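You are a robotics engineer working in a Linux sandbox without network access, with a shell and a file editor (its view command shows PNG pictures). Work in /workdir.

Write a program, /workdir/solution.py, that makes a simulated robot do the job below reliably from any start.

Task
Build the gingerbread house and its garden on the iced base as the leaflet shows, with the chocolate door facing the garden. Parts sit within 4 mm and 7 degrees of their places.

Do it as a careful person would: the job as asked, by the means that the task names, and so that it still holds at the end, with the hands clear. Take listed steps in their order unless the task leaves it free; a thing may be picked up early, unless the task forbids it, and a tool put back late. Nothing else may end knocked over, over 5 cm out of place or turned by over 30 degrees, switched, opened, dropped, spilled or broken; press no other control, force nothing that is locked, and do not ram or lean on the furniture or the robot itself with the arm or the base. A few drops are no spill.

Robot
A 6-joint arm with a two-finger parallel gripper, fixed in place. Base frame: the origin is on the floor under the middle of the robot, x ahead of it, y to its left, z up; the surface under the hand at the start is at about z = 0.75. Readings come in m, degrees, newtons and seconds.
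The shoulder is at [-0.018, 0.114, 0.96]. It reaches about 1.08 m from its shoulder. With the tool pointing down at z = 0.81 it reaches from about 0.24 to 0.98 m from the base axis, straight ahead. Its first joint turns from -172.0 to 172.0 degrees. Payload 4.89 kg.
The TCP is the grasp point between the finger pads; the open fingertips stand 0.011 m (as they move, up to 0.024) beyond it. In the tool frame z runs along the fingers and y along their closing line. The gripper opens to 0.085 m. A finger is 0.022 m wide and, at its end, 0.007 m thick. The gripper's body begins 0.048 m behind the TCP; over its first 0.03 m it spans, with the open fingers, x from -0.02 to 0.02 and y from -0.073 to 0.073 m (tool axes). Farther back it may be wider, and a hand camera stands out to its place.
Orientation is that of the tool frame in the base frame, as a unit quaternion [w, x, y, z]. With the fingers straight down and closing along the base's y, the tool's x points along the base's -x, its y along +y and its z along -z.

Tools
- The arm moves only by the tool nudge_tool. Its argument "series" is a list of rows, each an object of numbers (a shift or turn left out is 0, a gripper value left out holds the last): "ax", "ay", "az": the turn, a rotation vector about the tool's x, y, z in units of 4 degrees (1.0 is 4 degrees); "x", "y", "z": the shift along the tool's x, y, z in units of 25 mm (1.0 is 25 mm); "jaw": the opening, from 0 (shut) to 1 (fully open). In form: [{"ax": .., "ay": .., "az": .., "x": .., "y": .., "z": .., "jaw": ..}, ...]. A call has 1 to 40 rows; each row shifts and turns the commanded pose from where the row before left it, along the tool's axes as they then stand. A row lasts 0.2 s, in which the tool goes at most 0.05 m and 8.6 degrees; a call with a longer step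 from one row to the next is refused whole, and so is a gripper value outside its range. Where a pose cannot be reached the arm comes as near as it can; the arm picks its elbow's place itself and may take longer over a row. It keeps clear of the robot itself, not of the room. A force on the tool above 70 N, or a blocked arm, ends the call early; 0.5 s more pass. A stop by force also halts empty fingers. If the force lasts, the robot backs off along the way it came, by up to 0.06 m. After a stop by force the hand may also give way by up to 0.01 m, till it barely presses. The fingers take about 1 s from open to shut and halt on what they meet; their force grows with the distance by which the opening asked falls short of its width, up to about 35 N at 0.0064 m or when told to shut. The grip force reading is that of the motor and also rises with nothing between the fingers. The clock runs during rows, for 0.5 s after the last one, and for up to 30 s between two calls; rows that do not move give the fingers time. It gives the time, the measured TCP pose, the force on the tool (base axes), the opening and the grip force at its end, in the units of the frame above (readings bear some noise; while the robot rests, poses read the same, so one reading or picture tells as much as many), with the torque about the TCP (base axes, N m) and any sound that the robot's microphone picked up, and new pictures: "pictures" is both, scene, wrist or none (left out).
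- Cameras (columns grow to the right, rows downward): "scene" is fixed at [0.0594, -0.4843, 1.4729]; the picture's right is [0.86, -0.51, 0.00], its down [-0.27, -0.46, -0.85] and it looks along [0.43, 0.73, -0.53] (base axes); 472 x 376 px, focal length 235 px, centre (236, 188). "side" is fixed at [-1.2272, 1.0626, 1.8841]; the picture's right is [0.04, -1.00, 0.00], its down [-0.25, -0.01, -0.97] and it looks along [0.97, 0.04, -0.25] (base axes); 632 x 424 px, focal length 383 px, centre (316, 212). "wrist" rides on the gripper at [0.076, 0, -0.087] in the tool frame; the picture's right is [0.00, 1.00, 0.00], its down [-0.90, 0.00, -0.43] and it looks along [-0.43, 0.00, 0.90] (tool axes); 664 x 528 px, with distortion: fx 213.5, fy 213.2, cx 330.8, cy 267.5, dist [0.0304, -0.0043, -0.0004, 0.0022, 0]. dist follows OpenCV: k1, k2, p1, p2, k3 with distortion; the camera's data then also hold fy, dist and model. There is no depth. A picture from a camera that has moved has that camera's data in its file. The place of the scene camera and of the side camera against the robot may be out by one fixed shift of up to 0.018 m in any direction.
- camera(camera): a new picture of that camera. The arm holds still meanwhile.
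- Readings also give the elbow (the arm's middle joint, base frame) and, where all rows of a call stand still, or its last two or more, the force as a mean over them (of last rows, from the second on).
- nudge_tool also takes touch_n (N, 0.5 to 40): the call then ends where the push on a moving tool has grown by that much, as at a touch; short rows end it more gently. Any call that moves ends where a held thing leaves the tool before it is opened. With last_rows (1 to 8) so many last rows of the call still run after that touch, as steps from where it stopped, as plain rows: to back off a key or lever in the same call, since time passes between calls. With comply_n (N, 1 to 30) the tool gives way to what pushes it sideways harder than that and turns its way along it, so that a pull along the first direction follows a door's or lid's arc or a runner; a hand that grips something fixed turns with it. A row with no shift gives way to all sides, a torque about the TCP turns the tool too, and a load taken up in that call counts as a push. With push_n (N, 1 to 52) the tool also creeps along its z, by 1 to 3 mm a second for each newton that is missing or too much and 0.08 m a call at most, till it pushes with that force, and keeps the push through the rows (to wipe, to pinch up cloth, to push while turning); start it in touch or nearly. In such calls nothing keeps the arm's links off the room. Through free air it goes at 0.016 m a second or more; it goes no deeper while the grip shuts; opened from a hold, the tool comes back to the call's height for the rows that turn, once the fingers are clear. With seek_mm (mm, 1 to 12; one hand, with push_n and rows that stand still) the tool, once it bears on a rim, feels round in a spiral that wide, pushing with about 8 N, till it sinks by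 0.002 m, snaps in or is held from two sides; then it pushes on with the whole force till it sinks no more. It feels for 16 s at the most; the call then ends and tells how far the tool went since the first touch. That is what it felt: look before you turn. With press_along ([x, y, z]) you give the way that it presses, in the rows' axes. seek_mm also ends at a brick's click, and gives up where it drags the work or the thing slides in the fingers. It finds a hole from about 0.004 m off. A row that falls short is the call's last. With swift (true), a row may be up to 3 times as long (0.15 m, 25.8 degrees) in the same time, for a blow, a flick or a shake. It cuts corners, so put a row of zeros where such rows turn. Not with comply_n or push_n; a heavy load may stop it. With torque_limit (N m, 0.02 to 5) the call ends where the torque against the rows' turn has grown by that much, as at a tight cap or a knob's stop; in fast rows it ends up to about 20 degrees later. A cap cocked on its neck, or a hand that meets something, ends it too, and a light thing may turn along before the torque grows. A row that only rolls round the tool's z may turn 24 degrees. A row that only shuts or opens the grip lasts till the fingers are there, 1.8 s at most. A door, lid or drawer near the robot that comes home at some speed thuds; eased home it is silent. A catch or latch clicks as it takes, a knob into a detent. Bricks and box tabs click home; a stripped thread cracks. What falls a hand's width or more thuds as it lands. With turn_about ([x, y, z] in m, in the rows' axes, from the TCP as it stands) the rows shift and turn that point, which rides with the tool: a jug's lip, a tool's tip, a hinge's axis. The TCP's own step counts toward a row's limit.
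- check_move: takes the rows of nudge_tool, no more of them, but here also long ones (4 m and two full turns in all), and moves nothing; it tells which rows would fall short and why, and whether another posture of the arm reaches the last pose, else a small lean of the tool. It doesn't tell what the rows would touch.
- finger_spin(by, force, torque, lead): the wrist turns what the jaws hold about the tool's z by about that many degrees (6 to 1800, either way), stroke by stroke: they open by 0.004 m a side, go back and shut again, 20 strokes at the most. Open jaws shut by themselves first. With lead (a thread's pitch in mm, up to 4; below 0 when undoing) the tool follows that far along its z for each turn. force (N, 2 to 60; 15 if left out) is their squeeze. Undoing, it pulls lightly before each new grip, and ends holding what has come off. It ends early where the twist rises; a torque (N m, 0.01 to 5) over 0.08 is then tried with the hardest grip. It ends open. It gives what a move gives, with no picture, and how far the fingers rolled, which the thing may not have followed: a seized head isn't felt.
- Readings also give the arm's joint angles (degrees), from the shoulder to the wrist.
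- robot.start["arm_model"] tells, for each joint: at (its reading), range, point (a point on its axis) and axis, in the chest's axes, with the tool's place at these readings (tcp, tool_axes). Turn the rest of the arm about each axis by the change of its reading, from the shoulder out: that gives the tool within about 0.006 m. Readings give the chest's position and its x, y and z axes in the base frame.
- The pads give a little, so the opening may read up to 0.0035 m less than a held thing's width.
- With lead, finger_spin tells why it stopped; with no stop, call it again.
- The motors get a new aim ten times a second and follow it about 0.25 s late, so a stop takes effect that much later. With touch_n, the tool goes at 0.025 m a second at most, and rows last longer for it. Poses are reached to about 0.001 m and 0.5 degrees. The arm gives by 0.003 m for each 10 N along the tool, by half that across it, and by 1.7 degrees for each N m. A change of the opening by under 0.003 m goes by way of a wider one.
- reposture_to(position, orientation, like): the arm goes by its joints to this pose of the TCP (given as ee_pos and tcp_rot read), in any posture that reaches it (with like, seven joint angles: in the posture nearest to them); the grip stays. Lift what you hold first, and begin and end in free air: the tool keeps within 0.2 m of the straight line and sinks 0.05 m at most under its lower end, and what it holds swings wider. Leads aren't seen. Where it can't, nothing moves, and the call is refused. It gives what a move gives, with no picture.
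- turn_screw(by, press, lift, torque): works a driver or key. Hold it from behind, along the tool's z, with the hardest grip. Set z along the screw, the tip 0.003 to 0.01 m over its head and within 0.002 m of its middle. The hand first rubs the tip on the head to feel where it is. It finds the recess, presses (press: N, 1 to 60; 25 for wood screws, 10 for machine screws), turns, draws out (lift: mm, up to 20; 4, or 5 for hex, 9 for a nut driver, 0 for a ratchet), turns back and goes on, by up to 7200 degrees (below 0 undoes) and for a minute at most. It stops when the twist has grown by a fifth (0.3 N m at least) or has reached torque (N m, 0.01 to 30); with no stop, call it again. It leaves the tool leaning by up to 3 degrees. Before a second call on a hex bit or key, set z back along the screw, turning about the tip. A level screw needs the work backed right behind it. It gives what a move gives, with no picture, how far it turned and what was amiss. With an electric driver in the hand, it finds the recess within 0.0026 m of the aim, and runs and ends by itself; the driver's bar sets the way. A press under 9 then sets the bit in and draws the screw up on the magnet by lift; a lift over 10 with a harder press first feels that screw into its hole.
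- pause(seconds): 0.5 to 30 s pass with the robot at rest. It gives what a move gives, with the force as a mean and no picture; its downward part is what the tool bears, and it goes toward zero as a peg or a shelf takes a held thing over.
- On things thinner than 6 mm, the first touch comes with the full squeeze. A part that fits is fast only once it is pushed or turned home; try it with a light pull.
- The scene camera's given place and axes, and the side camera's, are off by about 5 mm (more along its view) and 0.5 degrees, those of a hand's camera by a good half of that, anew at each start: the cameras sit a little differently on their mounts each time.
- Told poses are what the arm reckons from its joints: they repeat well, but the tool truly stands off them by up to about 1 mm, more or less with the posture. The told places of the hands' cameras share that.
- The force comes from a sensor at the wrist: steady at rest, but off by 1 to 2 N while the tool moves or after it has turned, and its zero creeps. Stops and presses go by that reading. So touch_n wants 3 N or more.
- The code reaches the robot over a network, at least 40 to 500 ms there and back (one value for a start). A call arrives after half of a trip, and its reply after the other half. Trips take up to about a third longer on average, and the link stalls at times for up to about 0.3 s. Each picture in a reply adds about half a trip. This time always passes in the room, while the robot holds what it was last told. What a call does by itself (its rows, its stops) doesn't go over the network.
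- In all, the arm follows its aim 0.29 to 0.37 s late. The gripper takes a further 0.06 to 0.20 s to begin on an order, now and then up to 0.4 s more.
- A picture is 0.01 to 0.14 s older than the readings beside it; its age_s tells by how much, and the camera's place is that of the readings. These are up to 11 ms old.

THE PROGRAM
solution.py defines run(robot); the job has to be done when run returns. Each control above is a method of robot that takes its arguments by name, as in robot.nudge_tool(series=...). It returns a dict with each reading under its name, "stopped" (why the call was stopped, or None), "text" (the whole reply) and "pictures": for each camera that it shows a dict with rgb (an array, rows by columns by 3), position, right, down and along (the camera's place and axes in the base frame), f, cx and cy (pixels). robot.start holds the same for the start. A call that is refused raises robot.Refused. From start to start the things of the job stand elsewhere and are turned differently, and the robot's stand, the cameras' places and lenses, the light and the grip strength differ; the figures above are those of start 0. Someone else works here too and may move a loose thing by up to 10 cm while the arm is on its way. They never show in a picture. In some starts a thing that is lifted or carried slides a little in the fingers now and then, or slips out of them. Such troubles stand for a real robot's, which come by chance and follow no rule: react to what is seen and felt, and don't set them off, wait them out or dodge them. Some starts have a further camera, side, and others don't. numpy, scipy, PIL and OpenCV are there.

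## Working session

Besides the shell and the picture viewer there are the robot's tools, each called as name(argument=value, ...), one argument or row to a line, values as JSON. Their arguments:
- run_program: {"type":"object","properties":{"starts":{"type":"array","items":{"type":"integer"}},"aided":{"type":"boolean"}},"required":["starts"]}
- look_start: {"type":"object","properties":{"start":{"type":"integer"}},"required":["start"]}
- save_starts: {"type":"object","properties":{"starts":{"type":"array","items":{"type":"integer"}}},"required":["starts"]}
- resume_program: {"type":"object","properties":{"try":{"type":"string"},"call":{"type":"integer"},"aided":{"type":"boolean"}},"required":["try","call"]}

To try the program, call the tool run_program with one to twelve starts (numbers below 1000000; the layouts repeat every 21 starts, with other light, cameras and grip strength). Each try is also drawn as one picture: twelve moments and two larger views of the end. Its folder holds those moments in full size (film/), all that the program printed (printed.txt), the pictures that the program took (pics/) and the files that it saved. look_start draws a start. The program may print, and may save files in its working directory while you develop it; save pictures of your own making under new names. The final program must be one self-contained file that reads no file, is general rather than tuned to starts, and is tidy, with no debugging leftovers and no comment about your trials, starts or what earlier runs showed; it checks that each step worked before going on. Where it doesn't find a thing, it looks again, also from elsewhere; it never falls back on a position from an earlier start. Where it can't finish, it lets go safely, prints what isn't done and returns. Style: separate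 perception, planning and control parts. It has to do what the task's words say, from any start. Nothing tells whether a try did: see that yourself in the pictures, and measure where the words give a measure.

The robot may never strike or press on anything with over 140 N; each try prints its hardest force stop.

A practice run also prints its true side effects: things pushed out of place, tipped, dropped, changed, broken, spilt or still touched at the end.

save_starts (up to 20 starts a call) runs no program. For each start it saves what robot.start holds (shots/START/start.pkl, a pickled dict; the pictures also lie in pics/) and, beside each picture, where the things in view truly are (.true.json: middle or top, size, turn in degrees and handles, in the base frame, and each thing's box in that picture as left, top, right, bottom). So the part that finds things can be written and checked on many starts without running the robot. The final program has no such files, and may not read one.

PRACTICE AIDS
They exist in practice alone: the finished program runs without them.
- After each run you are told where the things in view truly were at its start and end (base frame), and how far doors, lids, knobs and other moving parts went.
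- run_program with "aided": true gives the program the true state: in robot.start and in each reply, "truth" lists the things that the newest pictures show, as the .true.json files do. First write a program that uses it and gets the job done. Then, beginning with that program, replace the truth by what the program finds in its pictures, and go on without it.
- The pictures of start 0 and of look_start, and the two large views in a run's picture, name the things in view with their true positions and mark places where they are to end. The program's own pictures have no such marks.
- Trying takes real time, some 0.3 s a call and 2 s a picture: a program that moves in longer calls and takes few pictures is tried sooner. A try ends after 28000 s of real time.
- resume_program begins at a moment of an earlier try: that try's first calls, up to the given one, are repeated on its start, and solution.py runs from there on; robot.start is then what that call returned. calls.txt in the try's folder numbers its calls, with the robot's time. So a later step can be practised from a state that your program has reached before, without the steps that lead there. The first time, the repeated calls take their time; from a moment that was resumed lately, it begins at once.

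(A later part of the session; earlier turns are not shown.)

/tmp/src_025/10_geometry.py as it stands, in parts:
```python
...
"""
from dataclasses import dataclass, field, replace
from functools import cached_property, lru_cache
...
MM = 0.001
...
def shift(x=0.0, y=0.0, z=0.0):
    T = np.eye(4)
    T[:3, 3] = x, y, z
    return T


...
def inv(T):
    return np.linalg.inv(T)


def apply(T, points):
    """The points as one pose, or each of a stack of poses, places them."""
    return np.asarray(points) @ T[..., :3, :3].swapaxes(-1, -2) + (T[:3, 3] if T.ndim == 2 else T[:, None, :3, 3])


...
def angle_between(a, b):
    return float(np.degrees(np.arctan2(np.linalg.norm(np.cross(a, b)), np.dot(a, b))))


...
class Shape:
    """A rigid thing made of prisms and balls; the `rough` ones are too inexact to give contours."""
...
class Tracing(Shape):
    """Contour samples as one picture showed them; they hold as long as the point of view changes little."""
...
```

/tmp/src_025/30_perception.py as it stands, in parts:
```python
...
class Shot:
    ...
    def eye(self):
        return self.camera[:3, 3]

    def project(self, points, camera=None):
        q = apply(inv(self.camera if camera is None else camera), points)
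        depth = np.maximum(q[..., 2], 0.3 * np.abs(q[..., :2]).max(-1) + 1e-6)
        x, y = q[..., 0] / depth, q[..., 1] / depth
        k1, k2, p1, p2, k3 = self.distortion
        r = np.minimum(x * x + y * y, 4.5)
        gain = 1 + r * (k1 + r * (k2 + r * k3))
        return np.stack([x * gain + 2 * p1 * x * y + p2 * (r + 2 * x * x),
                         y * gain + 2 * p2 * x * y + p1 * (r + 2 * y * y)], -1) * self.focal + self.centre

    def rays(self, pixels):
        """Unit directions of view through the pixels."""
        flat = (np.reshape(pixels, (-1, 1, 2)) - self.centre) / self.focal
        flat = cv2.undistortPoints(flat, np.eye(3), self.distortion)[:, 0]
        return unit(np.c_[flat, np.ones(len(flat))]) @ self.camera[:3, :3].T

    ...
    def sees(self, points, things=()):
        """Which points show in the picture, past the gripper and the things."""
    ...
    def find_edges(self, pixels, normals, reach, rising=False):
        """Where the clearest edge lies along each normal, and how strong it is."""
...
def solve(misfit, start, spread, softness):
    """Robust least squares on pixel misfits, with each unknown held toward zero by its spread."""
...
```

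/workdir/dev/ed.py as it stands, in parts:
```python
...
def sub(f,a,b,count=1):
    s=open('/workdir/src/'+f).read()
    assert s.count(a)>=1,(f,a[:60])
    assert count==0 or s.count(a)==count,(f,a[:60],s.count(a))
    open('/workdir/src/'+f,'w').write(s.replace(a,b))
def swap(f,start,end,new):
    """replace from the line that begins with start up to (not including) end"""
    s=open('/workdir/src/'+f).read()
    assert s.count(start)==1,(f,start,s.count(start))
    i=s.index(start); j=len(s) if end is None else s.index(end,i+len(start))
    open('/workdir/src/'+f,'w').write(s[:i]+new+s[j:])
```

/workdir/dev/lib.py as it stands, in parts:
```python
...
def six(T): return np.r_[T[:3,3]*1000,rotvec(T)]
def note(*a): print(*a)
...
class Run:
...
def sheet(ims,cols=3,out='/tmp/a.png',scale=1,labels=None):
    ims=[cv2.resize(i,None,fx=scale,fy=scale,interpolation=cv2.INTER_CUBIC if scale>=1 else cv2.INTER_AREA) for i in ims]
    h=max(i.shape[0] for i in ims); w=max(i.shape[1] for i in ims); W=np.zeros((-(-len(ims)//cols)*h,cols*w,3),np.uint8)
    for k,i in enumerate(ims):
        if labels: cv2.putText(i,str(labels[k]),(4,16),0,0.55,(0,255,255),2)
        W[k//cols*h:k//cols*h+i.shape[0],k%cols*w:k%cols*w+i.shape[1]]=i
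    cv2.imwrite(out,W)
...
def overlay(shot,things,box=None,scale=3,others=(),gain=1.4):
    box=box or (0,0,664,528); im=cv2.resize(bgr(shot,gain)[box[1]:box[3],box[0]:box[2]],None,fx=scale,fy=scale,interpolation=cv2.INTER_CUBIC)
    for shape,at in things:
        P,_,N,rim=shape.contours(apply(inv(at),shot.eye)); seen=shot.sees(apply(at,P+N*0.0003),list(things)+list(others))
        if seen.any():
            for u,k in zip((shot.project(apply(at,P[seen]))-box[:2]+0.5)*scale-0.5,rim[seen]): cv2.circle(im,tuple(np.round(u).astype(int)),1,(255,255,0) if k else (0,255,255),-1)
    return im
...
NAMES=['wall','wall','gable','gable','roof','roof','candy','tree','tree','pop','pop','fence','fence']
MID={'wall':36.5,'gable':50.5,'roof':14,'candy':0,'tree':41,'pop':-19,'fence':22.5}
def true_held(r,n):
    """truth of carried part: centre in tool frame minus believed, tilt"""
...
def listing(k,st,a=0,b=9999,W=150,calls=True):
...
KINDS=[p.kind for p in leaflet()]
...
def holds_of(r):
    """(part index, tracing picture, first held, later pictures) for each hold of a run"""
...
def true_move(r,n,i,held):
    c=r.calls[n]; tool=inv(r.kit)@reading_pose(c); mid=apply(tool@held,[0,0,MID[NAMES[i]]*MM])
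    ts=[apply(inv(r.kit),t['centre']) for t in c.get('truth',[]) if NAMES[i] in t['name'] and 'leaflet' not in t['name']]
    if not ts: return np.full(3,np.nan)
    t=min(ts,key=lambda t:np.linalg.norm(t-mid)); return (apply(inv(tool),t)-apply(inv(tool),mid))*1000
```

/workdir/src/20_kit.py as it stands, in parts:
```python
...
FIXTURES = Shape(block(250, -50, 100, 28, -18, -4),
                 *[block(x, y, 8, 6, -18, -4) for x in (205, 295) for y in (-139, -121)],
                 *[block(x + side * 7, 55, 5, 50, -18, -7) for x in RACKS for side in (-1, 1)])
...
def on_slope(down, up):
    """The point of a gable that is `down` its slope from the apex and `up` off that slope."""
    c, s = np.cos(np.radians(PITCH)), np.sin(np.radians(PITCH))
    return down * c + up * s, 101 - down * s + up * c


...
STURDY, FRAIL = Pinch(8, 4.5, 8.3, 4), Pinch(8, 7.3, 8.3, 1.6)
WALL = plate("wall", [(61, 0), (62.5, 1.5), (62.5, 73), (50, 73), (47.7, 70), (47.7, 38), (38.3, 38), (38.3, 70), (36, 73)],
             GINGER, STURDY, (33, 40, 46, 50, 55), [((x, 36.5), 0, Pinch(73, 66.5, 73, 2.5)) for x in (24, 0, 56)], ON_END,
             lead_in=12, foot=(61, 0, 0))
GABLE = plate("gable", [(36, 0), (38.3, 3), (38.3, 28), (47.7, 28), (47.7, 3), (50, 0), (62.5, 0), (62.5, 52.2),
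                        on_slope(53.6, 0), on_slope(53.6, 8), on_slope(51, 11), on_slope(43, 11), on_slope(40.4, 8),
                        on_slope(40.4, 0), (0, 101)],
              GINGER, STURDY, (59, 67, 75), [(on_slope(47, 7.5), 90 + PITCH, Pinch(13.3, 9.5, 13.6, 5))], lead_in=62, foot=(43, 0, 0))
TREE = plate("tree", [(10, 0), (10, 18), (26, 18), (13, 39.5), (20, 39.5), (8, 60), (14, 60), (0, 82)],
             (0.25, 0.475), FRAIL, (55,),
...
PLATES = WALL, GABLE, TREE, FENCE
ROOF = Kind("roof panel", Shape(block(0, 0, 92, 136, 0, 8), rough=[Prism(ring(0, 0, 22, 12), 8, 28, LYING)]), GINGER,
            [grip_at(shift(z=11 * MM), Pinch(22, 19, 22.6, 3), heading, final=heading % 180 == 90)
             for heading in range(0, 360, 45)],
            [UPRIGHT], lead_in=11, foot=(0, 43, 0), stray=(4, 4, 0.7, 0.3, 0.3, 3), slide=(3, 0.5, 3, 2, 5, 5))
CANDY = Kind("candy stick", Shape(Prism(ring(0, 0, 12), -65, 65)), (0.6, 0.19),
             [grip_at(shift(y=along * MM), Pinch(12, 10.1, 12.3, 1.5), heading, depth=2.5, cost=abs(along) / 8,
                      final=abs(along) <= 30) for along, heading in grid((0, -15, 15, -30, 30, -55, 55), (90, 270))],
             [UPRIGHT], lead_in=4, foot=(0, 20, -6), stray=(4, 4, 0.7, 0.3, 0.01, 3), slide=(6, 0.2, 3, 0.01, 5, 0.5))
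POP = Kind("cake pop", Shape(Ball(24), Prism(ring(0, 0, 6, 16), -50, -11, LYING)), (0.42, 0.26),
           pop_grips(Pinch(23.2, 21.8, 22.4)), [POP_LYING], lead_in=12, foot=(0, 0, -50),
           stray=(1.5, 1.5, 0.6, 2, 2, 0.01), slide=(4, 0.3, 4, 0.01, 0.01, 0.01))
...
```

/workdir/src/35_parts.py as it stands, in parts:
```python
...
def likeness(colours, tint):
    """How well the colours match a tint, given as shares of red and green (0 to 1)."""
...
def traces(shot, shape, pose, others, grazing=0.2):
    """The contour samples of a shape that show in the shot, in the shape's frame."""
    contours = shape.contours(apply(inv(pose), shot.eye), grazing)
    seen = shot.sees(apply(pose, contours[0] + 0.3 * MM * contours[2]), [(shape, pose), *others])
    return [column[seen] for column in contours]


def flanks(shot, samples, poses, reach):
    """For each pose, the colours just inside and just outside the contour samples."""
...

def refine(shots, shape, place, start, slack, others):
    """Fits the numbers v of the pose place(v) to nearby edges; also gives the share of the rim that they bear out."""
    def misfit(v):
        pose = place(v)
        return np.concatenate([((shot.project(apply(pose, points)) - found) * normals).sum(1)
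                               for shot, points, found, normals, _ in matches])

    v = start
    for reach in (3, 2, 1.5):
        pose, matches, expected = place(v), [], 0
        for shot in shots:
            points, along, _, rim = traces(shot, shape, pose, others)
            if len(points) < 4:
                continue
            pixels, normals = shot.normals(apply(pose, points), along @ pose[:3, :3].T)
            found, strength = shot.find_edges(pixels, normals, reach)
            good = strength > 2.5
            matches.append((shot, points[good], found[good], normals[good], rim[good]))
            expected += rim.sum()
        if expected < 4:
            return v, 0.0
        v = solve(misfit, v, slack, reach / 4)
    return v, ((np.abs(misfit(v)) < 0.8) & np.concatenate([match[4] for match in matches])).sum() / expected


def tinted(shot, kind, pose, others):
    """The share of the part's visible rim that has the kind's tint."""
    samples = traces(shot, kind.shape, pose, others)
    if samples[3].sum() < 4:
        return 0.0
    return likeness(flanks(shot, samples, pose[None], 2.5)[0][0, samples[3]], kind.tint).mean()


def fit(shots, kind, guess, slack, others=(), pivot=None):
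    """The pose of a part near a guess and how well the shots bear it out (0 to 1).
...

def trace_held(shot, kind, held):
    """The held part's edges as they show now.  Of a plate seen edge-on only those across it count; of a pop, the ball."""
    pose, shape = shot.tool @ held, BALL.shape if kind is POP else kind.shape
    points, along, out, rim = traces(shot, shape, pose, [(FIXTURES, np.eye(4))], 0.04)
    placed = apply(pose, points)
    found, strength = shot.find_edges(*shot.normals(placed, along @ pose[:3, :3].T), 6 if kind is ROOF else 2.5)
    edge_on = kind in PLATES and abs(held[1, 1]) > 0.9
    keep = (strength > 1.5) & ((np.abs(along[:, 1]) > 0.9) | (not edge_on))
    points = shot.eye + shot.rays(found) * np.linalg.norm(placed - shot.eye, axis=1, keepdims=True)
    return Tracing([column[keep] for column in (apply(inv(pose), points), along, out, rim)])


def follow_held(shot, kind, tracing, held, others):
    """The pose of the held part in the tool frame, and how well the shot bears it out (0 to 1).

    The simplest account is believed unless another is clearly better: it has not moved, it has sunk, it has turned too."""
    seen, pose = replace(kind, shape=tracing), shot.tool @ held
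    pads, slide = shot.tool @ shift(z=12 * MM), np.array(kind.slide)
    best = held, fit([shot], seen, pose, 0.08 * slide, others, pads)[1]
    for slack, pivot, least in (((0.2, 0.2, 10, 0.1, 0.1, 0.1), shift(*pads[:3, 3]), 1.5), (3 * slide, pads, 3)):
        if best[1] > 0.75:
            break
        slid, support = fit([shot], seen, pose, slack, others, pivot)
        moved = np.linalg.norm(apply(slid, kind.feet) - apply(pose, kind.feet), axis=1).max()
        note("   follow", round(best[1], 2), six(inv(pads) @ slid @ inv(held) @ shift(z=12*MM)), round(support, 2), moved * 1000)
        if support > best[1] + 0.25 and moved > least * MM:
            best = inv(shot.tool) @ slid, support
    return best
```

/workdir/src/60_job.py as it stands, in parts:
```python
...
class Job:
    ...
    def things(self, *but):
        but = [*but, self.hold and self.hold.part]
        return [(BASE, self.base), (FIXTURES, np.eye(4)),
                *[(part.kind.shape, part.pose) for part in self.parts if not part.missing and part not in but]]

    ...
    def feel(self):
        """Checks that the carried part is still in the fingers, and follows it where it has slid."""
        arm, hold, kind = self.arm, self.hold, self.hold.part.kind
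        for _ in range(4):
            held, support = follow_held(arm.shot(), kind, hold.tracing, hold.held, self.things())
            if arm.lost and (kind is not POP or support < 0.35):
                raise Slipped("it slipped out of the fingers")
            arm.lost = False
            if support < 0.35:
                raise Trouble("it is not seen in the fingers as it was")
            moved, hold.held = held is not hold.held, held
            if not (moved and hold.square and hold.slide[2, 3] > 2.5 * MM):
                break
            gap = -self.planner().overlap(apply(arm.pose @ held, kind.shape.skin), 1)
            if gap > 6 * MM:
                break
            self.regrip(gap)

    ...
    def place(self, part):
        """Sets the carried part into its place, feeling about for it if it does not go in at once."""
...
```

```bash
cd /workdir/dev; cat > /tmp/t.py <<'E'
from lib import *
listing(27,108,17,32,W=125,calls=False)
print('...')
listing(27,108,64,90,W=135)
print('=========110')
listing(27,110,19,24,W=125,calls=False)
listing(27,110,52,76,W=135)
E
python3 - < /tmp/t.py | cut -c1-190
```

```text
 #18 t64.2 n5 [-179.41 55.25 53.68] h90 l0 F[0.2, 0.1, -1.0] w0.0076 g9.6 PIC TRUE [-0.30  1.30 -1.00] tilt 0 yaw -90
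 #19 t68.4 n8 [-144.68 52.44 46.88] h90 l0 F[0.5, 0.3, 0.2] w0.0076 g9.8 PIC touch_n=5 TRUE [ 0.30  1.40 -0.80] tilt 0 yaw -90
 #20 t71.6 n7 [-116.33 51.46 59.88] h90 l0 F[-0.6, -0.3, -0.7] w0.0076 g9.5 PIC touch_n=5 TRUE [ 0.70  1.50 -0.80] tilt 0 yaw -90
 #21 t75.0 n8 [-75.23 47.11 60.38] h90 l0 F[0.0, 0.3, -0.2] w0.0076 g9.7 PIC touch_n=5 TRUE [-0.30  0.80 -0.30] tilt 0 yaw -90
 #22 t78.1 n7 [-40.37 45.43 60.08] h90 l0 F[-0.2, -0.1, -0.7] w0.0076 g9.5 PIC touch_n=5 TRUE [ 0.10  1.00 -0.60] tilt 0 yaw -90
 #23 t81.4 n8 [ 1.57 42.36 61.08] h90 l0 F[0.3, -0.1, -1.0] w0.0076 g9.0 PIC touch_n=5 TRUE [-0.20  0.60 -0.60] tilt 0 yaw -90
 #24 t85.0 n9 [ 43.09 39.71 62.58] h90 l0 F[0.2, -0.6, 0.0] w0.0076 g9.4 PIC touch_n=5 TRUE [-0.10  1.10 -1.10] tilt 0 yaw -90
  register [-0.31 0.09 0.00 -0.11 -0.03 0.00] 350
...
 #64 t182.7 n1 [-274.73 55.28 65.18] h90 l0 F[-0.3, 0.0, 0.0] w0.0076 g12.6 
 #65 t182.7 c [-274.73 55.28 65.18] h90 l0 F[-0.3, 0.0, 0.0] w0.0076 g12.6 PIC taken 
 #66 t185.2 n5 [-275.65 55.49 79.78] h90 l0 F[-0.1, -0.2, -1.1] w0.0076 g12.9 PIC TRUE [ 0.90  2.60 -0.70] tilt 0 yaw -90
 #67 t188.8 n6 [-255.76 49.67 78.98] h96 l0 F[0.2, 0.4, 0.2] w0.0076 g13.2 PIC touch_n=5 TRUE [ 0.40  2.70 -0.50] tilt 0 yaw -84
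 #68 t191.9 n6 [-229.78 36.80 79.08] h105 l0 F[-1.0, 0.9, 0.3] w0.0076 g13.9 PIC touch_n=5 TRUE [-18.60   3.30   0.60] tilt 10 yaw -75
  follow 0.33 [ -0.02  0.14 -18.95 -0.00  0.01  0.00] 0.0 18.963
  follow 0.33 [-21.41 -0.00 -1.33 -0.00  9.11  0.00] 0.5 13.95
trouble: it is not seen in the fingers as it was
 #69 t195.0 n7 [-229.07 37.65 99.18] h105 l0 F[0.5, 0.3, 0.0] w0.0076 g13.6 
 #70 t197.8 n6 [-241.03 41.93 86.58] h101 l0 F[-0.1, -0.8, -0.7] w0.0076 g13.8 PIC touch_n=5 TRUE [-17.80   2.60   1.10] tilt 10 yaw -79
  follow 0.25 [ 0.02  0.06 -19.02 -0.00  0.01  0.00] 0.0 19.029
  follow 0.25 [-17.06 -0.00 -9.59  0.00  5.78 -0.00] 1.0 17.471
 #71 t201.3 n6 [-252.20 40.35 75.28] h98 l2 F[-0.2, 0.3, -0.6] w0.0076 g13.4 PIC touch_n=5 TRUE [-3.60  3.20 10.10] tilt 8 yaw -82
 #72 t203.3 n7 [-261.11 39.62 70.58] h94 l4 F[1.0, -0.7, -0.1] w0.0076 g13.7 PIC touch_n=5 stopped in row 4: the force on the tool TRUE [-3.80  2.20 10.00] tilt 5 yaw -86
 #73 t205.7 n7 [-262.81 39.19 70.18] h93 l4 F[1.7, -1.3, 0.1] w0.0076 g13.9 PIC touch_n=5 stopped in row 4: the force on the tool  TRUE [-3.20  1.80  9.70] tilt 5 yaw -88
 #74 t208.0 n6 [-265.63 38.48 70.18] h91 l5 F[2.0, -3.2, 0.0] w0.0076 g13.4 PIC touch_n=5 stopped in row 4: the force on the tool  TRUE [-4.10  2.00 10.00] tilt 6 yaw -90
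 #75 t210.3 n6 [-267.19 38.75 69.98] h90 l5 F[2.7, -3.8, -0.1] w0.0076 g13.5 PIC touch_n=5 stopped in row 4: the force on the tool TRUE [-3.00  1.50  9.90] tilt 6 yaw -90
 #76 t212.7 n6 [-270.30 37.90 70.38] h91 l6 F[4.3, -3.8, 0.8] w0.0088 g16.5 PIC touch_n=5 stopped in row 5: the force on the tool  TRUE [-2.80  0.50 10.40] tilt 8 yaw -91
  follow 0.75 [ 0.01 0.02 0.50 -0.00 0.00 0.00] 0.75 0.502
  follow 0.75 [-4.86 0.00 6.84 0.00 -3.91 -0.00] 0.5 12.555
 #77 t215.8 n5 [-273.20 38.24 70.48] h90 l5 F[7.4, -8.2, 0.5] w0.0104 g24.2 PIC touch_n=5 TRUE [-3.10 -0.90 11.60] tilt 10 yaw -92
  follow 0.5 [ 0.09 0.01 0.75 0.00 0.00 -0.00] 0.5 0.759
  follow 0.5 [-11.43 -0.00  5.45  0.00 -16.38 -0.00] 1.0 31.368
 #78 t219.9 n10 [-278.27 30.88 76.88] h90 l11 F[1.6, 0.7, 1.2] w0.0068 g9.6 PIC touch_n=5 TRUE [ 7.60  2.90  4.00] tilt 3 yaw -90
  follow 0.0 [ 1.34 0.18 -7.23 0.00 -0.00 -0.00] 0.5 7.354
  follow 0.5 [ 6.20 -0.00 3.34 -0.00 2.61 0.00] 1.0 11.152
trouble again: it could not be carried there
 #79 t222.1 n5 [-278.48 30.38 73.48] h90 l11 F[-0.8, 0.4, -0.4] w0.0068 g10.2 touch_n=3 stopped in row 3: the force on the tool c 
 #80 t223.5 n1 [-278.55 30.45 73.88] h90 l11 F[-0.6, -0.1, -0.1] w0.0151 g0.2 
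 #81 t225.9 n7 [-279.40 31.44 129.68] h90 l11 F[-0.7, 0.1, -0.7] w0.0151 g0.2 PIC 
 #82 t227.7 n3 [-279.26 31.16 149.98] h90 l11 F[-0.3, 0.0, -1.0] w0.0151 g0.1 
 #83 t230.8 n6 [-280.41 64.03 139.98] h90 l0 F[-1.0, -0.4, -0.8] w0.0403 g0.1 PIC 
 #84 t233.8 n6 [-284.26 78.73 135.38] h90 l10 F[-0.7, 0.5, -0.4] w0.0403 g0.1 PIC 
 #85 t236.9 n7 [-184.35 79.63 134.98] h90 l10 F[-0.7, 0.2, -0.3] w0.0403 g0.0 PIC 
 #86 t240.0 n7 [-234.60 -11.58 135.18] h90 l5 F[-1.1, -0.6, -1.0] w0.0403 g0.1 PIC 
search gable [-234.48  38.83  0.00] [-276.21  46.68  -3.73  69.47  69.16  68.71] 0.894
 #87 t254.4 n16 [-190.01 -1.91 72.78] h141 l48 F[-3.1, -1.9, 0.6] w0.0252 g0.0 PIC 
fit gable [-276.36  47.16  -4.13  69.39  68.84  68.66] [ 0.48 -0.40 -0.15 -0.23 -0.21 0.00] 0.646 grip 132 0.025 17.682 [ 150.00 
 #88 t257.4 n3 [-190.22 -1.98 66.58] h141 l48 F[-2.9, -1.3, -0.1] w0.0252 g0.0 
 #89 t260.7 n12 [-190.00 -3.04 18.18] h141 l48 F[-0.2, -0.5, -0.3] w0.0252 g0.0 touch_n=4 
 #90 t262.3 n1 [-189.93 -2.97 18.28] h141 l48 F[0.1, -0.1, 0.2] w0.0131 g18.1 
=========110
 #19 t62.6 n5 [-179.48 55.11 52.93] h90 l0 F[0.2, 0.2, -2.1] w0.0076 g10.1 PIC TRUE [-0.10  0.30 -0.00] tilt 0 yaw -90
 #20 t66.4 n8 [-151.90 53.27 43.03] h90 l0 F[-0.1, 0.1, 0.5] w0.0076 g10.9 PIC touch_n=5 TRUE [ 0.20  0.30 -0.90] tilt 0 yaw -90
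 #21 t69.6 n8 [-116.41 51.29 60.13] h90 l0 F[-0.1, 0.3, -0.7] w0.0076 g10.2 PIC touch_n=5 TRUE [-0.40  0.40 -0.80] tilt 0 yaw -90
 #22 t72.6 n7 [-81.83 47.97 60.93] h90 l0 F[-0.4, 0.6, -1.0] w0.0076 g10.0 PIC touch_n=5 TRUE [-0.20  0.40 -1.00] tilt 0 yaw -90
 #23 t75.7 n8 [-40.11 45.15 60.73] h90 l0 F[-0.1, -0.2, 0.0] w0.0076 g10.4 PIC touch_n=5 TRUE [ 0.50  0.40 -0.20] tilt 0 yaw -90
 #24 t78.7 n8 [ 1.04 42.18 61.03] h90 l0 F[-0.2, -0.4, -0.4] w0.0076 g10.7 PIC touch_n=5 TRUE [-0.20 -0.40 -0.90] tilt 0 yaw -90
  follow 0.75 [ 0.01 -0.00 0.01 -0.00 0.00 0.00] 0.75 0.023
  follow 0.75 [ 0.33 -0.00 0.17 -0.00 0.52 0.00] 0.88 1.047
 #52 t148.9 c [-274.87 55.59 65.53] h90 l0 F[0.6, 0.4, 0.0] w0.0076 g9.2 PIC taken 
 #53 t150.9 n5 [-274.87 55.17 79.43] h90 l0 F[0.7, -0.2, -1.7] w0.0076 g9.5 PIC TRUE [-0.40  2.50 12.80] tilt 0 yaw -90
  follow 0.5 [ 0.08 0.03 14.22 -0.00 -0.01 0.00] 0.5 14.231
  follow 0.5 [ 1.01 -0.00 10.91 -0.00 -0.74 -0.00] 0.83 11.463
  regrip -9.132 [ 1.31 -0.00 10.98 -0.00 -0.83 -0.00]
 #54 t153.3 n4 [-274.94 55.10 79.43] h90 l0 F[-0.3, 0.2, 0.4] w0.0076 g9.8 touch_n=3 stopped in row 4: the force on the tool chan 
 #55 t154.3 n1 [-274.94 55.10 79.43] h90 l0 F[-0.1, -0.1, 0.2] w0.0112 g0.0 
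 #56 t156.1 n5 [-274.80 54.53 68.23] h90 l0 F[0.9, -0.3, 1.1] w0.0112 g0.1 touch_n=4 
 #57 t157.3 n1 [-274.94 54.53 68.23] h90 l0 F[0.6, -0.1, 1.3] w0.0076 g9.0 
 #58 t157.3 c [-274.94 54.53 68.23] h90 l0 F[0.6, -0.1, 1.3] w0.0076 g9.0 PIC taken TRUE [-0.20  1.70  1.60] tilt 0 yaw -90
 #59 t161.0 n6 [-255.42 48.17 79.23] h96 l0 F[-0.7, 0.8, -0.9] w0.0076 g9.0 PIC touch_n=5 TRUE [-0.50  2.10  2.60] tilt 0 yaw -84
 #60 t163.7 n6 [-229.40 36.43 79.33] h105 l0 F[-0.5, -0.1, -0.3] w0.0076 g9.3 PIC touch_n=5 TRUE [-0.90  1.00  1.70] tilt 0 yaw -75
 #61 t166.1 n5 [-209.81 25.19 79.83] h112 l0 F[0.3, -0.1, -0.8] w0.0076 g9.1 PIC touch_n=5 TRUE [-1.30  2.00  2.20] tilt 0 yaw -69
 #62 t168.8 n6 [-182.66 8.79 79.03] h120 l0 F[0.4, 0.3, -0.2] w0.0076 g9.0 PIC touch_n=5 TRUE [-0.70  1.10  2.40] tilt 0 yaw -60
  follow 0.67 [-0.07 -0.00 1.95 -0.00 -0.01 0.00] 0.25 1.955
  follow 0.67 [ 1.38 0.00 -1.03 -0.00 0.64 0.00] 0.58 2.655
 #63 t171.8 n5 [-163.71 -3.80 86.33] h126 l0 F[-1.1, -0.2, -0.9] w0.0076 g8.6 PIC touch_n=5 TRUE [-1.00  1.50  1.70] tilt 0 yaw -54
 #64 t173.6 n5 [-157.70 -7.26 87.23] h129 l0 F[0.4, -0.6, -0.1] w0.0076 g8.7 PIC touch_n=5 stopped in row 3: the force on the tool TRUE [-2.60  1.30  1.60] tilt 3 yaw -51
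  follow 0.42 [ 0.12 0.00 -0.49 -0.00 -0.01 -0.00] 0.42 0.515
  follow 0.42 [ 0.63 0.00 -2.07 -0.00 -1.70 0.00] 0.42 3.688
 #65 t176.2 n6 [-155.58 -7.26 87.33] h130 l0 F[-0.6, -0.8, -0.4] w0.0076 g9.0 PIC touch_n=5 stopped in row 3: the force on the too TRUE [-3.10  0.90  1.80] tilt 4 yaw -50
  follow 0.5 [-0.03 -0.00 1.87 -0.00 -0.00 0.00] 0.75 1.869
  follow 0.5 [ 0.24 -0.00 -2.36 -0.00 -3.15 -0.00] 0.83 6.027
 #66 t178.9 n6 [-152.54 -6.76 88.03] h132 l1 F[0.1, 0.4, -1.0] w0.0076 g9.0 PIC touch_n=5 stopped in row 4: the force on the tool  TRUE [-2.90  1.20  3.90] tilt 6 yaw -48
  follow 0.25 [ 0.06 0.00 -0.04 -0.00 -0.00 0.00] 0.25 0.068
  follow 0.25 [-1.09 0.00 0.23 0.00 -2.56 -0.00] 0.83 4.725
 #67 t181.6 n6 [-149.28 -7.75 90.33] h134 l1 F[0.5, -0.1, -0.3] w0.0076 g8.9 PIC touch_n=5 stopped in row 4: the force on the tool TRUE [-2.00  1.80  3.00] tilt 6 yaw -46
  follow 0.58 [ 0.00 0.00 -0.10 -0.00 -0.01 0.00] 0.67 0.11
  follow 0.58 [-0.37 -0.00 0.46 -0.00 -0.70 0.00] 0.92 1.543
 #68 t184.3 n7 [-146.24 -7.68 91.13] h135 l1 F[-0.4, 0.0, -0.8] w0.0076 g9.0 PIC touch_n=5 stopped in row 3: the force on the tool TRUE [-3.00  1.70  2.80] tilt 8 yaw -45
  follow 0.42 [ 0.04 0.01 -0.93 -0.00 -0.01 0.00] 0.58 0.937
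  follow 0.42 [ 0.16 0.00 -0.99 -0.00 -0.42 0.00] 0.67 1.404
 #69 t187.0 n7 [-144.33 -7.19 91.33] h137 l1 F[-0.4, 0.0, -0.9] w0.0076 g9.2 PIC touch_n=5 stopped in row 4: the force on the tool TRUE [-3.20  1.50  3.00] tilt 9 yaw -43
  follow 0.33 [-0.07 0.00 0.34 -0.00 0.01 0.00] 0.33 0.355
  follow 0.33 [-2.16 0.00 3.07 -0.00 -2.76 0.00] 0.0 7.39
trouble: it is not seen in the fingers as it was
 #70 t190.0 n7 [-144.55 -7.26 110.73] h137 l0 F[0.0, 0.9, -0.9] w0.0076 g9.0 
 #71 t192.7 n6 [-156.14 -2.45 98.43] h133 l0 F[-0.2, -0.3, -0.3] w0.0076 g8.9 PIC touch_n=5 TRUE [-3.70  0.90  3.00] tilt 8 yaw -48
  follow 0.33 [-0.06 -0.00 0.31 -0.00 0.01 0.00] 0.33 0.319
  follow 0.33 [-2.06 -0.00 3.15 -0.00 -2.36 0.00] 0.33 6.825
trouble again: it is not seen in the fingers as it was
 #72 t195.8 n10 [-156.43 -1.60 74.73] h133 l0 F[-0.9, 0.0, -0.9] w0.0076 g9.4 touch_n=3 stopped in row 9: the force on the tool c 
 #73 t197.1 n1 [-156.43 -1.60 74.63] h133 l0 F[-0.5, 0.2, -0.5] w0.0152 g0.0 
 #74 t199.3 n7 [-156.28 -1.74 129.63] h133 l0 F[-0.1, -0.3, -0.6] w0.0152 g0.0 PIC 
 #75 t200.8 n3 [-156.43 -1.89 149.73] h133 l0 F[-0.2, 0.1, -0.9] w0.0152 g0.1 
 #76 t204.4 n11 [-161.09 24.14 140.43] h90 l0 F[-0.2, 0.1, -1.2] w0.04 g0.1 PIC 
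```

```bash
cd /workdir/dev; cat > /tmp/t.py <<'E'
from ed import *
k='20_kit.py'
sub(k,'(50, 73), (47.7, 70), (47.7, 38), (38.3, 38), (38.3, 70), (36, 73)]','(49.8, 73), (47.7, 70.5), (47.7, 38), (38.3, 38), (38.3, 70.5), (36.8, 73)]')
sub(k,'on_slope(53.6, 8), on_slope(51, 11), on_slope(43, 11), on_slope(40.4, 8)','on_slope(53.6, 8), on_slope(52.3, 11.7), on_slope(42.5, 11.7), on_slope(40.4, 8)')
sub(k,'(0, 82)]','(0, 83)]')
f='35_parts.py'
swap(f,'def refine(','def tinted(','''def refine(shots, shape, place, start, slack, others):
    """Fits the numbers v of the pose place(v) to nearby edges; also gives the share of the rim that they bear out."""
    def misfit(v):
        pose = place(v)
        return np.concatenate([((shot.project(apply(pose, points)) - found) * normals).sum(1)
                               for shot, points, found, normals, _ in matches])

    v = start
    for reach in (3, 2, 1.5):
        pose, matches, expected = place(v), [], 0
        for shot in shots:
            points, along, _, rim = traces(shot, shape, pose, others)
            if len(points) < 4:
                continue
            pixels, normals = shot.normals(apply(pose, points), along @ pose[:3, :3].T)
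            found, strength = shot.find_edges(pixels, normals, reach)
            good = strength > 2.5
            matches.append((shot, points[good], found[good], normals[good], rim[good]))
            expected += rim.sum()
        if expected < 4:
            return v, 0.0
        v = solve(misfit, v, slack, reach / 4)
    return v, ((np.abs(misfit(v)) < 0.8) & np.concatenate([match[4] for match in matches])).sum() / expected


''')
swap(f,'def trace_held(',None,'''def trace_held(shot, kind, held):
    """The held part's edges as they show now.  Of a plate seen edge-on only those across it count."""
    pose, bare = shot.tool @ held, shot.past_fingers()
    samples = traces(bare, kind.shape, pose, [(FIXTURES, np.eye(4))], 0.04)
    points, along, out, _ = samples
    placed = apply(pose, points)
    found, strength = shot.find_edges(*shot.normals(placed, along @ pose[:3, :3].T), 6 if kind is ROOF else 2.5)
    tint = likeness(flanks(shot, samples, pose[None], 2.5)[0][0], kind.tint)
    edge_on = kind in PLATES and abs(held[1, 1]) > 0.9
    keep = (strength > 3) & (shot.sees(placed) | (tint > 0.5)) & ((np.abs(along[:, 1]) > 0.9) | (not edge_on))
    points = shot.eye + shot.rays(found) * np.linalg.norm(placed - shot.eye, axis=1, keepdims=True)
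    return Tracing([column[keep] for column in (apply(inv(pose), points), along, out, keep)])


def borne_out(shot, tracing, pose):
    """The share of the traced edges that the shot shows where this pose puts them."""
    points, along = tracing.columns[:2]
    pixels, normals = shot.normals(apply(pose, points), along @ pose[:3, :3].T)
    found, strength = shot.find_edges(pixels, normals, 2)
    return np.mean((strength > 2) * np.clip(1.7 - np.linalg.norm(found - pixels, axis=1), 0, 1))


def follow_held(shot, kind, tracing, held):
    """The pose of the held part in the tool frame, and how well the shot bears it out (0 to 1).

    The simplest account is believed unless another is clearly better: it has not moved, it has sunk, it has turned too."""
    seen, pose, bare = replace(kind, shape=tracing), shot.tool @ held, shot.past_fingers()
    pads, slide = shot.tool @ shift(z=12 * MM), np.array(kind.slide)
    accounts = (lambda: fit([bare], seen, pose, (0.1, 0.1, 10, 0.01, 0.01, 0.01), (), shift(*pads[:3, 3]))[0],
                lambda: fit([bare], seen, pose, slide, (), pads)[0],
                lambda: fit([bare], seen, fit([shot], kind, pose, 3 * slide, (), pads)[0], slide / 2, (), pads)[0])
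    best = held, borne_out(shot, tracing, pose)
    for account in accounts:
        if best[1] < 0.8:
            slid = account()
            support = borne_out(shot, tracing, slid)
            note("   follow", round(best[1], 2), six(inv(pads) @ slid @ inv(held) @ shift(z=12*MM)), round(support, 2))
            if support > best[1] + 0.2:
                best = inv(shot.tool) @ slid, support
    return best
''')
sub('30_perception.py','''    def project(self''','''    def past_fingers(self):
        """The same shot, taken as if the gripper hid nothing."""
        bare = copy(self)
        bare.gripper = Shape()
        return bare

    def project(self''')
sub('10_geometry.py','from dataclasses','from copy import copy\nfrom dataclasses')
sub('60_job.py','hold.tracing, hold.held, self.things())','hold.tracing, hold.held)')
E
python3 - < /tmp/t.py; cat > ev_follow.py <<'E'
from lib import *
import lib
lib.note=lambda *a:None
def ev(k,st,kinds,verbose=False,chain=False):
    r=Run(k,st); out=[]
    for i,n,held,later in holds_of(r):
        kind=KINDS[i]
        if kind not in kinds or not later: continue
        if kind in PLATES and abs(held[1,1])<0.9: continue
        tr=trace_held(r.shot(n),kind,held); base=None; h=held; mid=[0,0,MID[NAMES[i]]*MM]
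        tm=[true_move(r,m,i,held) for m in later]
        for m,t in zip(later,tm):
            s=r.shot(m); h0=h if chain else held; t0=time.time(); h,sup=follow_held(s,kind,tr,h0); t0=time.time()-t0
            est=(apply(h,mid)-apply(held,mid))*1000; tilt=angle_between((s.tool@h)[:3,2],[0,0,1])
            th=true_held(r,m); tt=th[1] if th else np.nan
            e=est-t; bad=abs(e[0])>2.2 or abs(e[2])>2.2 or abs(tilt-tt)>2
            out.append((h is not h0,sup,bad,t0))
            if verbose and (bad or sup<0.6 or verbose>1): print(k,st,NAMES[i],n,m,'N',len(tr.columns[0]),'sup %.2f'%sup,'est',est.round(1),'%.1f'%tilt,'true',t.round(1),tt,'BAD' if bad else '', 'upd' if h is not h0 else '')
    o=np.array(out,float)
    if len(o): print('##',k,st,'n',len(o),'updated',int(o[:,0].sum()),'bad',int(o[:,2].sum()),'sup q10 %.2f'%np.quantile(o[:,1],.1),'t %.2f'%o[:,3].mean())
if __name__=='__main__':
    kinds={'P':PLATES,'p':(POP,),'r':(ROOF,),'c':(CANDY,)}[sys.argv[1]]
    for a in sys.argv[2:]:
        k,st=a.split('/'); ev(int(k),int(st),kinds,int(os.environ.get('V',1)),True)
E
python3 ev_follow.py P 27/108 27/110 27/106 | cut -c1-130
```

```text
27 108 gable 65 68 N 32 sup 0.65 est [-5.50 -0.00 -1.80] 8.9 true [-18.60   3.30   0.60] 10 BAD upd
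27 108 gable 65 75 N 32 sup 0.59 est [-19.20   0.10   1.30] 4.3 true [-17.90   1.50   0.20] 6  
27 108 gable 65 76 N 32 sup 0.61 est [-19.20   0.10   1.30] 4.0 true [-17.80   0.50   0.70] 8 BAD 
27 108 gable 65 77 N 32 sup 0.56 est [-19.20   0.10   1.30] 3.5 true [-18.10  -0.90   1.90] 10 BAD 
27 108 gable 65 78 N 32 sup 0.60 est [-14.90   0.10   4.00] 25.6 true [-21.30   2.90  -5.00] 3 BAD upd
## 27 108 n 27 updated 4 bad 4 sup q10 0.61 t 0.24
27 110 gable 52 66 N 32 sup 0.78 est [-2.40  0.00  1.90] 3.2 true [-3.90  1.20  1.40] 6 BAD 
27 110 gable 52 67 N 32 sup 0.76 est [-2.40  0.00  1.90] 3.2 true [-4.90  1.80  0.70] 6 BAD 
## 27 110 n 29 updated 5 bad 2 sup q10 0.76 t 0.25
27 106 wall 16 39 N 28 sup 0.83 est [-0.20 -0.00 -3.70] 4.3 true [-0.10  0.10 -0.30] 5 BAD upd
27 106 wall 16 40 N 28 sup 0.87 est [-0.20 -0.00 -3.70] 4.3 true [ 0.40  0.40 -0.80] 5 BAD 
27 106 wall 16 41 N 28 sup 0.82 est [-0.20 -0.00 -3.70] 4.3 true [ 0.80 -0.20 -0.90] 4 BAD 
27 106 wall 56 76 N 28 sup 0.79 est [-1.40  0.00 -1.40] 1.0 true [ 0.30  0.00 -3.90] 0 BAD upd
27 106 wall 56 79 N 28 sup 0.73 est [-1.40  0.00 -1.40] 1.0 true [-0.40  0.20 -3.70] 0 BAD upd
27 106 wall 56 80 N 28 sup 0.76 est [-1.40  0.00 -1.40] 0.9 true [ 0.00 -0.40 -3.80] 0 BAD 
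27 106 wall 56 84 N 28 sup 0.86 est [ 0.80  0.00 -1.80] 3.0 true [ 0.80 -0.70 -4.40] 5 BAD upd
27 106 wall 56 97 N 28 sup 0.53 est [-0.60 -0.00  0.30] 4.1 true [-0.40 -0.50 -5.00] 1 BAD upd
27 106 wall 56 98 N 28 sup 0.59 est [-0.60 -0.00  3.20] 4.2 true [-0.40 -0.10 -5.20] 1 BAD upd
27 106 wall 56 99 N 28 sup 0.57 est [-0.60 -0.00  3.20] 4.2 true [-0.70 -0.10 -5.30] 0 BAD 
27 106 wall 56 100 N 28 sup 0.65 est [-0.60 -0.00  3.20] 4.3 true [-0.50 -0.50 -5.20] 0 BAD 
27 106 wall 56 101 N 28 sup 0.70 est [-0.60 -0.00  3.20] 4.3 true [-0.10 -0.30 -5.40] 0 BAD 
27 106 wall 56 102 N 28 sup 0.52 est [-0.60 -0.00  3.20] 4.2 true [-0.70  0.00 -5.70] 0 BAD 
27 106 wall 56 103 N 28 sup 0.60 est [-0.60 -0.00  3.20] 4.2 true [-0.30  0.60 -4.90] 0 BAD 
27 106 wall 56 104 N 28 sup 0.63 est [-0.60 -0.00  3.20] 4.4 true [-0.10 -0.40 -5.70] 0 BAD 
27 106 wall 120 143 N 29 sup 0.62 est [-0.90  0.00  1.00] 3.9 true [-0.20  0.10 -6.10] 1 BAD upd
27 106 wall 120 144 N 29 sup 0.52 est [-1.00  0.00 -9.30] 3.4 true [-0.60 -0.30 -6.70] 4 BAD upd
27 106 wall 120 148 N 29 sup 0.81 est [ 3.90  0.00 -6.40] 5.5 true [-0.10 -0.10 -7.10] 0 BAD upd
27 106 wall 120 149 N 29 sup 0.71 est [ 3.90  0.00 -6.40] 5.5 true [-0.10 -0.40 -8.20] 1 BAD 
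27 106 wall 120 150 N 29 sup 0.74 est [ 3.90  0.00 -6.40] 5.5 true [ 0.40  0.10 -7.50] 1 BAD 
27 106 wall 120 151 N 29 sup 0.65 est [ 3.90  0.00 -6.40] 5.3 true [ 0.30 -0.30 -7.70] 0 BAD 
27 106 wall 120 152 N 29 sup 0.70 est [ 3.90  0.00 -6.40] 5.3 true [-0.20  0.30 -7.80] 0 BAD 
27 106 wall 166 175 N 28 sup 0.83 est [-0.20  0.00 -3.40] 3.9 true [-0.30  0.10 -0.90] 4 BAD upd
27 106 wall 166 181 N 28 sup 0.59 est [ 9.00  0.00 -3.30] 1.0 true [ 8.50  0.10  1.30] 11 BAD upd
27 106 wall 166 193 N 28 sup 0.72 est [-0.10  0.00 -4.50] 4.1 true [ 0.50  0.10 -1.40] 5 BAD upd
27 106 wall 166 195 N 28 sup 0.75 est [-0.10  0.00 -4.50] 1.6 true [ 0.10  0.10 -1.60] 3 BAD 
27 106 wall 166 196 N 28 sup 0.75 est [ 0.20  0.00 -5.20] 1.3 true [ 0.10  0.00 -0.80] 2 BAD upd
27 106 wall 166 197 N 28 sup 0.74 est [-0.10  0.00 -5.90] 1.7 true [ 0.50  0.10 -1.90] 1 BAD upd
27 106 wall 166 198 N 28 sup 0.71 est [-0.10  0.00 -5.90] 4.9 true [-0.40 -0.10 -2.20] 4 BAD 
27 106 wall 166 199 N 28 sup 0.73 est [-0.10  0.00 -5.90] 8.5 true [ 0.40  0.40 -1.80] 8 BAD 
27 106 wall 166 200 N 28 sup 0.79 est [ 0.00  0.00 -9.60] 7.4 true [ 0.00 -0.30 -2.60] 6 BAD upd
27 106 wall 166 201 N 28 sup 0.80 est [-0.20  0.00 -9.80] 11.6 true [-0.30  0.00 -2.40] 10 BAD upd
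27 106 wall 166 202 N 28 sup 0.71 est [-0.90  0.00 -5.80] 12.3 true [-0.40  0.20 -3.10] 11 BAD upd
27 106 wall 166 206 N 28 sup 0.67 est [ 2.50  0.20 -3.70] 10.7 true [ 0.10  0.10 -1.60] 11 BAD 
27 106 wall 166 212 N 28 sup 0.68 est [ 8.40  0.20  0.20] 5.3 true [13.50 -0.00  3.00] 1 BAD upd
27 106 wall 166 213 N 28 sup 0.77 est [ 11.00   0.20   3.60] 25.4 true [12.20 -0.60  5.90] 0 BAD upd
27 106 wall 166 214 N 28 sup 0.57 est [ 11.00   0.20   3.60] 30.1 true [ 10.50   0.20   6.30] 0 BAD 
## 27 106 n 142 updated 36 bad 37 sup q10 0.68 t 0.33
```

```bash
cd /workdir/dev; cat > /tmp/t.py <<'E'
from lib import *
r=Run(27,106); H={n:(i,h) for i,n,h,l in holds_of(r)}
ims=[]; box=(295,170,370,440)
def draw(s,tr,pose):
    im=overlay(s,[],box,3.5,gain=1.7)
    if tr is not None:
        for u in (s.project(apply(pose,tr.columns[0]))-box[:2]+0.5)*3.5-0.5: cv2.circle(im,tuple(np.round(u).astype(int)),1,(255,255,0),-1)
    return im
L=[]
for n,ms in ((16,(39,)),(56,(75,76,97,101))):
    i,h=H[n]; s=r.shot(n); tr=trace_held(s,WALL,h); print(np.round(tr.columns[0][::4]*1000,1).tolist())
    ims.append(draw(s,tr,s.tool@h)); L.append(n)
    for m in ms:
        s=r.shot(m); ims.append(draw(s,tr,s.tool@h)); L.append(m)
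sheet(ims,7,labels=L)
E
python3 - < /tmp/t.py
```

```text
[[49.9, -2.4, 73.1], [47.4, -2.4, 70.1], [37.1, -2.4, 73.4], [-48.4, -2.4, 70.2], [-49.5, -2.4, 73.1], [-62.8, -2.4, 72.9], [-62.8, -2.4, 1.5]]
[[49.8, -2.4, 73.0], [47.6, -2.4, 70.4], [36.9, -2.4, 73.2], [-48.5, -2.4, 70.2], [-49.6, -2.4, 73.1], [-62.8, -2.4, 72.9], [-62.9, -2.4, 1.5]]Traceback (most recent call last):
  File "<stdin>", line 14, in <module>
  File "/workdir/dev/lib.py", line 22, in shot
    def shot(s,n): return Shot(s.reply(n),s.rig)
                               ~~~~~~~^^^
  File "/workdir/dev/lib.py", line 15, in reply
    c=dict(s.calls[n]); rgb=cv2.imread(s.map[n])[:,:,::-1]
                                       ~~~~~^^^
KeyError: 75
```

View /tmp/a.png

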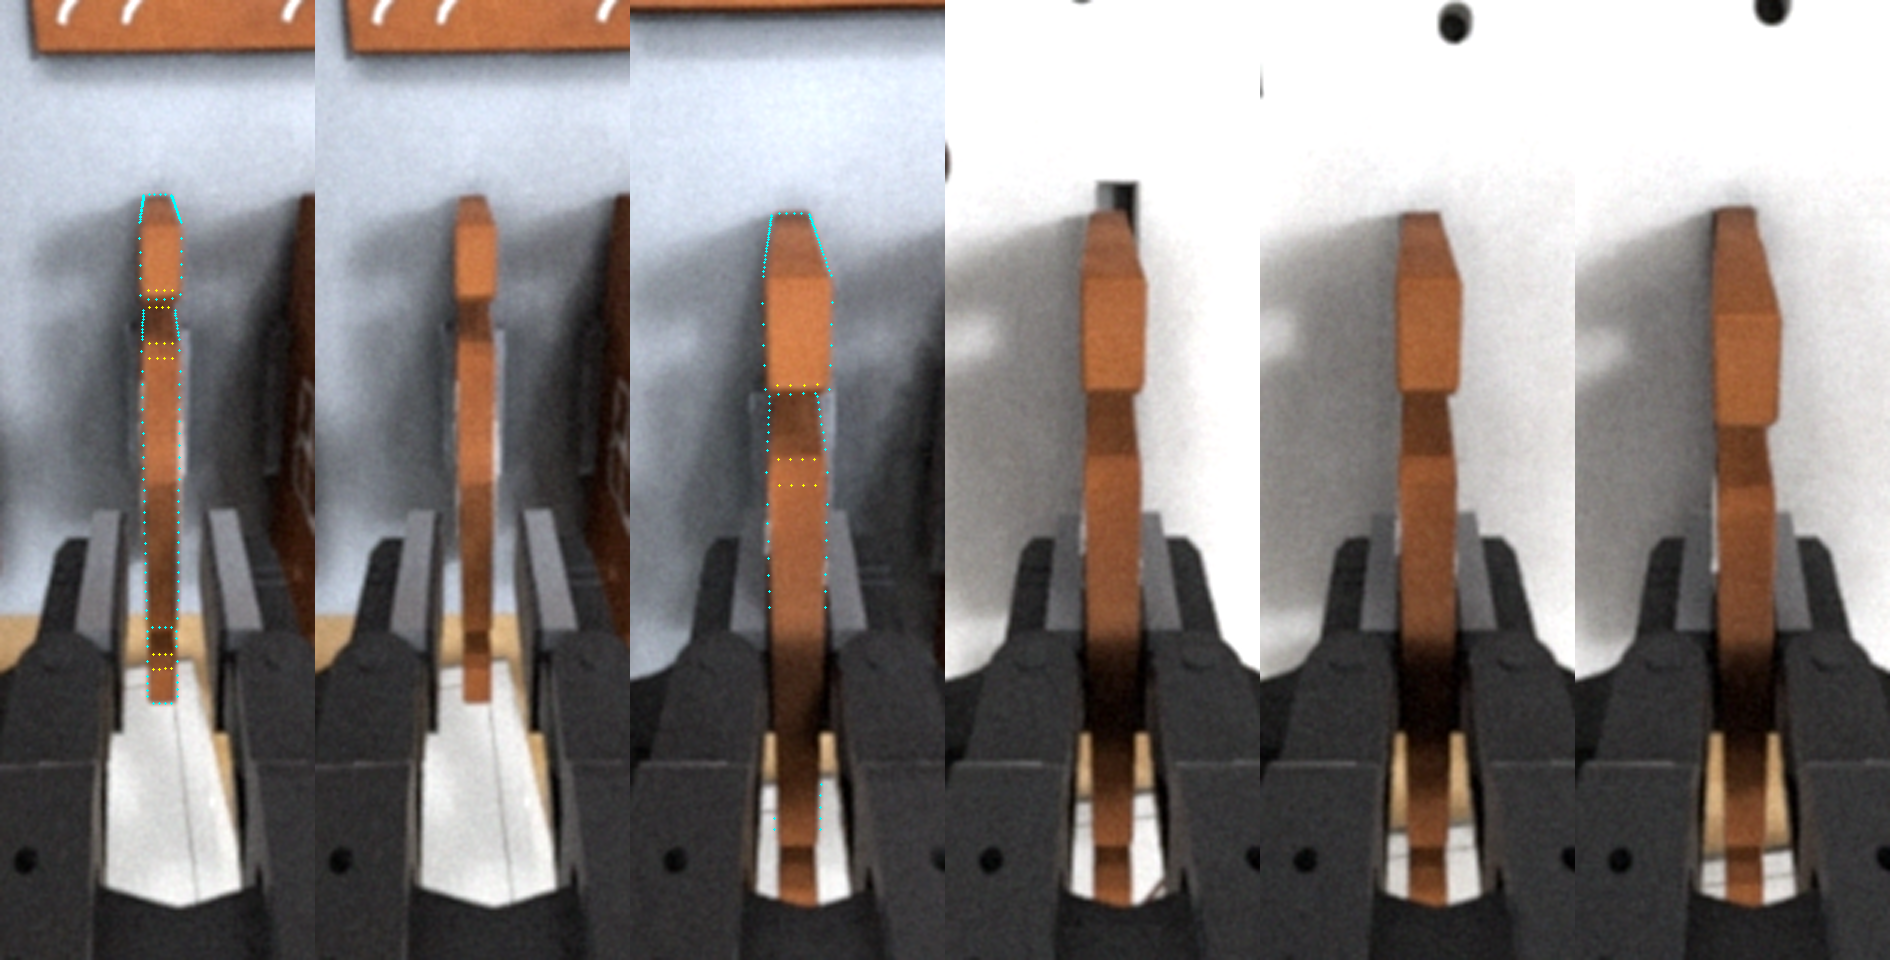

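```bash
cd /workdir/dev; sed -i 's/(75,76,97,101)/(76,84,97,101)/' /tmp/t.py; python3 - < /tmp/t.py >/dev/null
```

```text
(no output)
```

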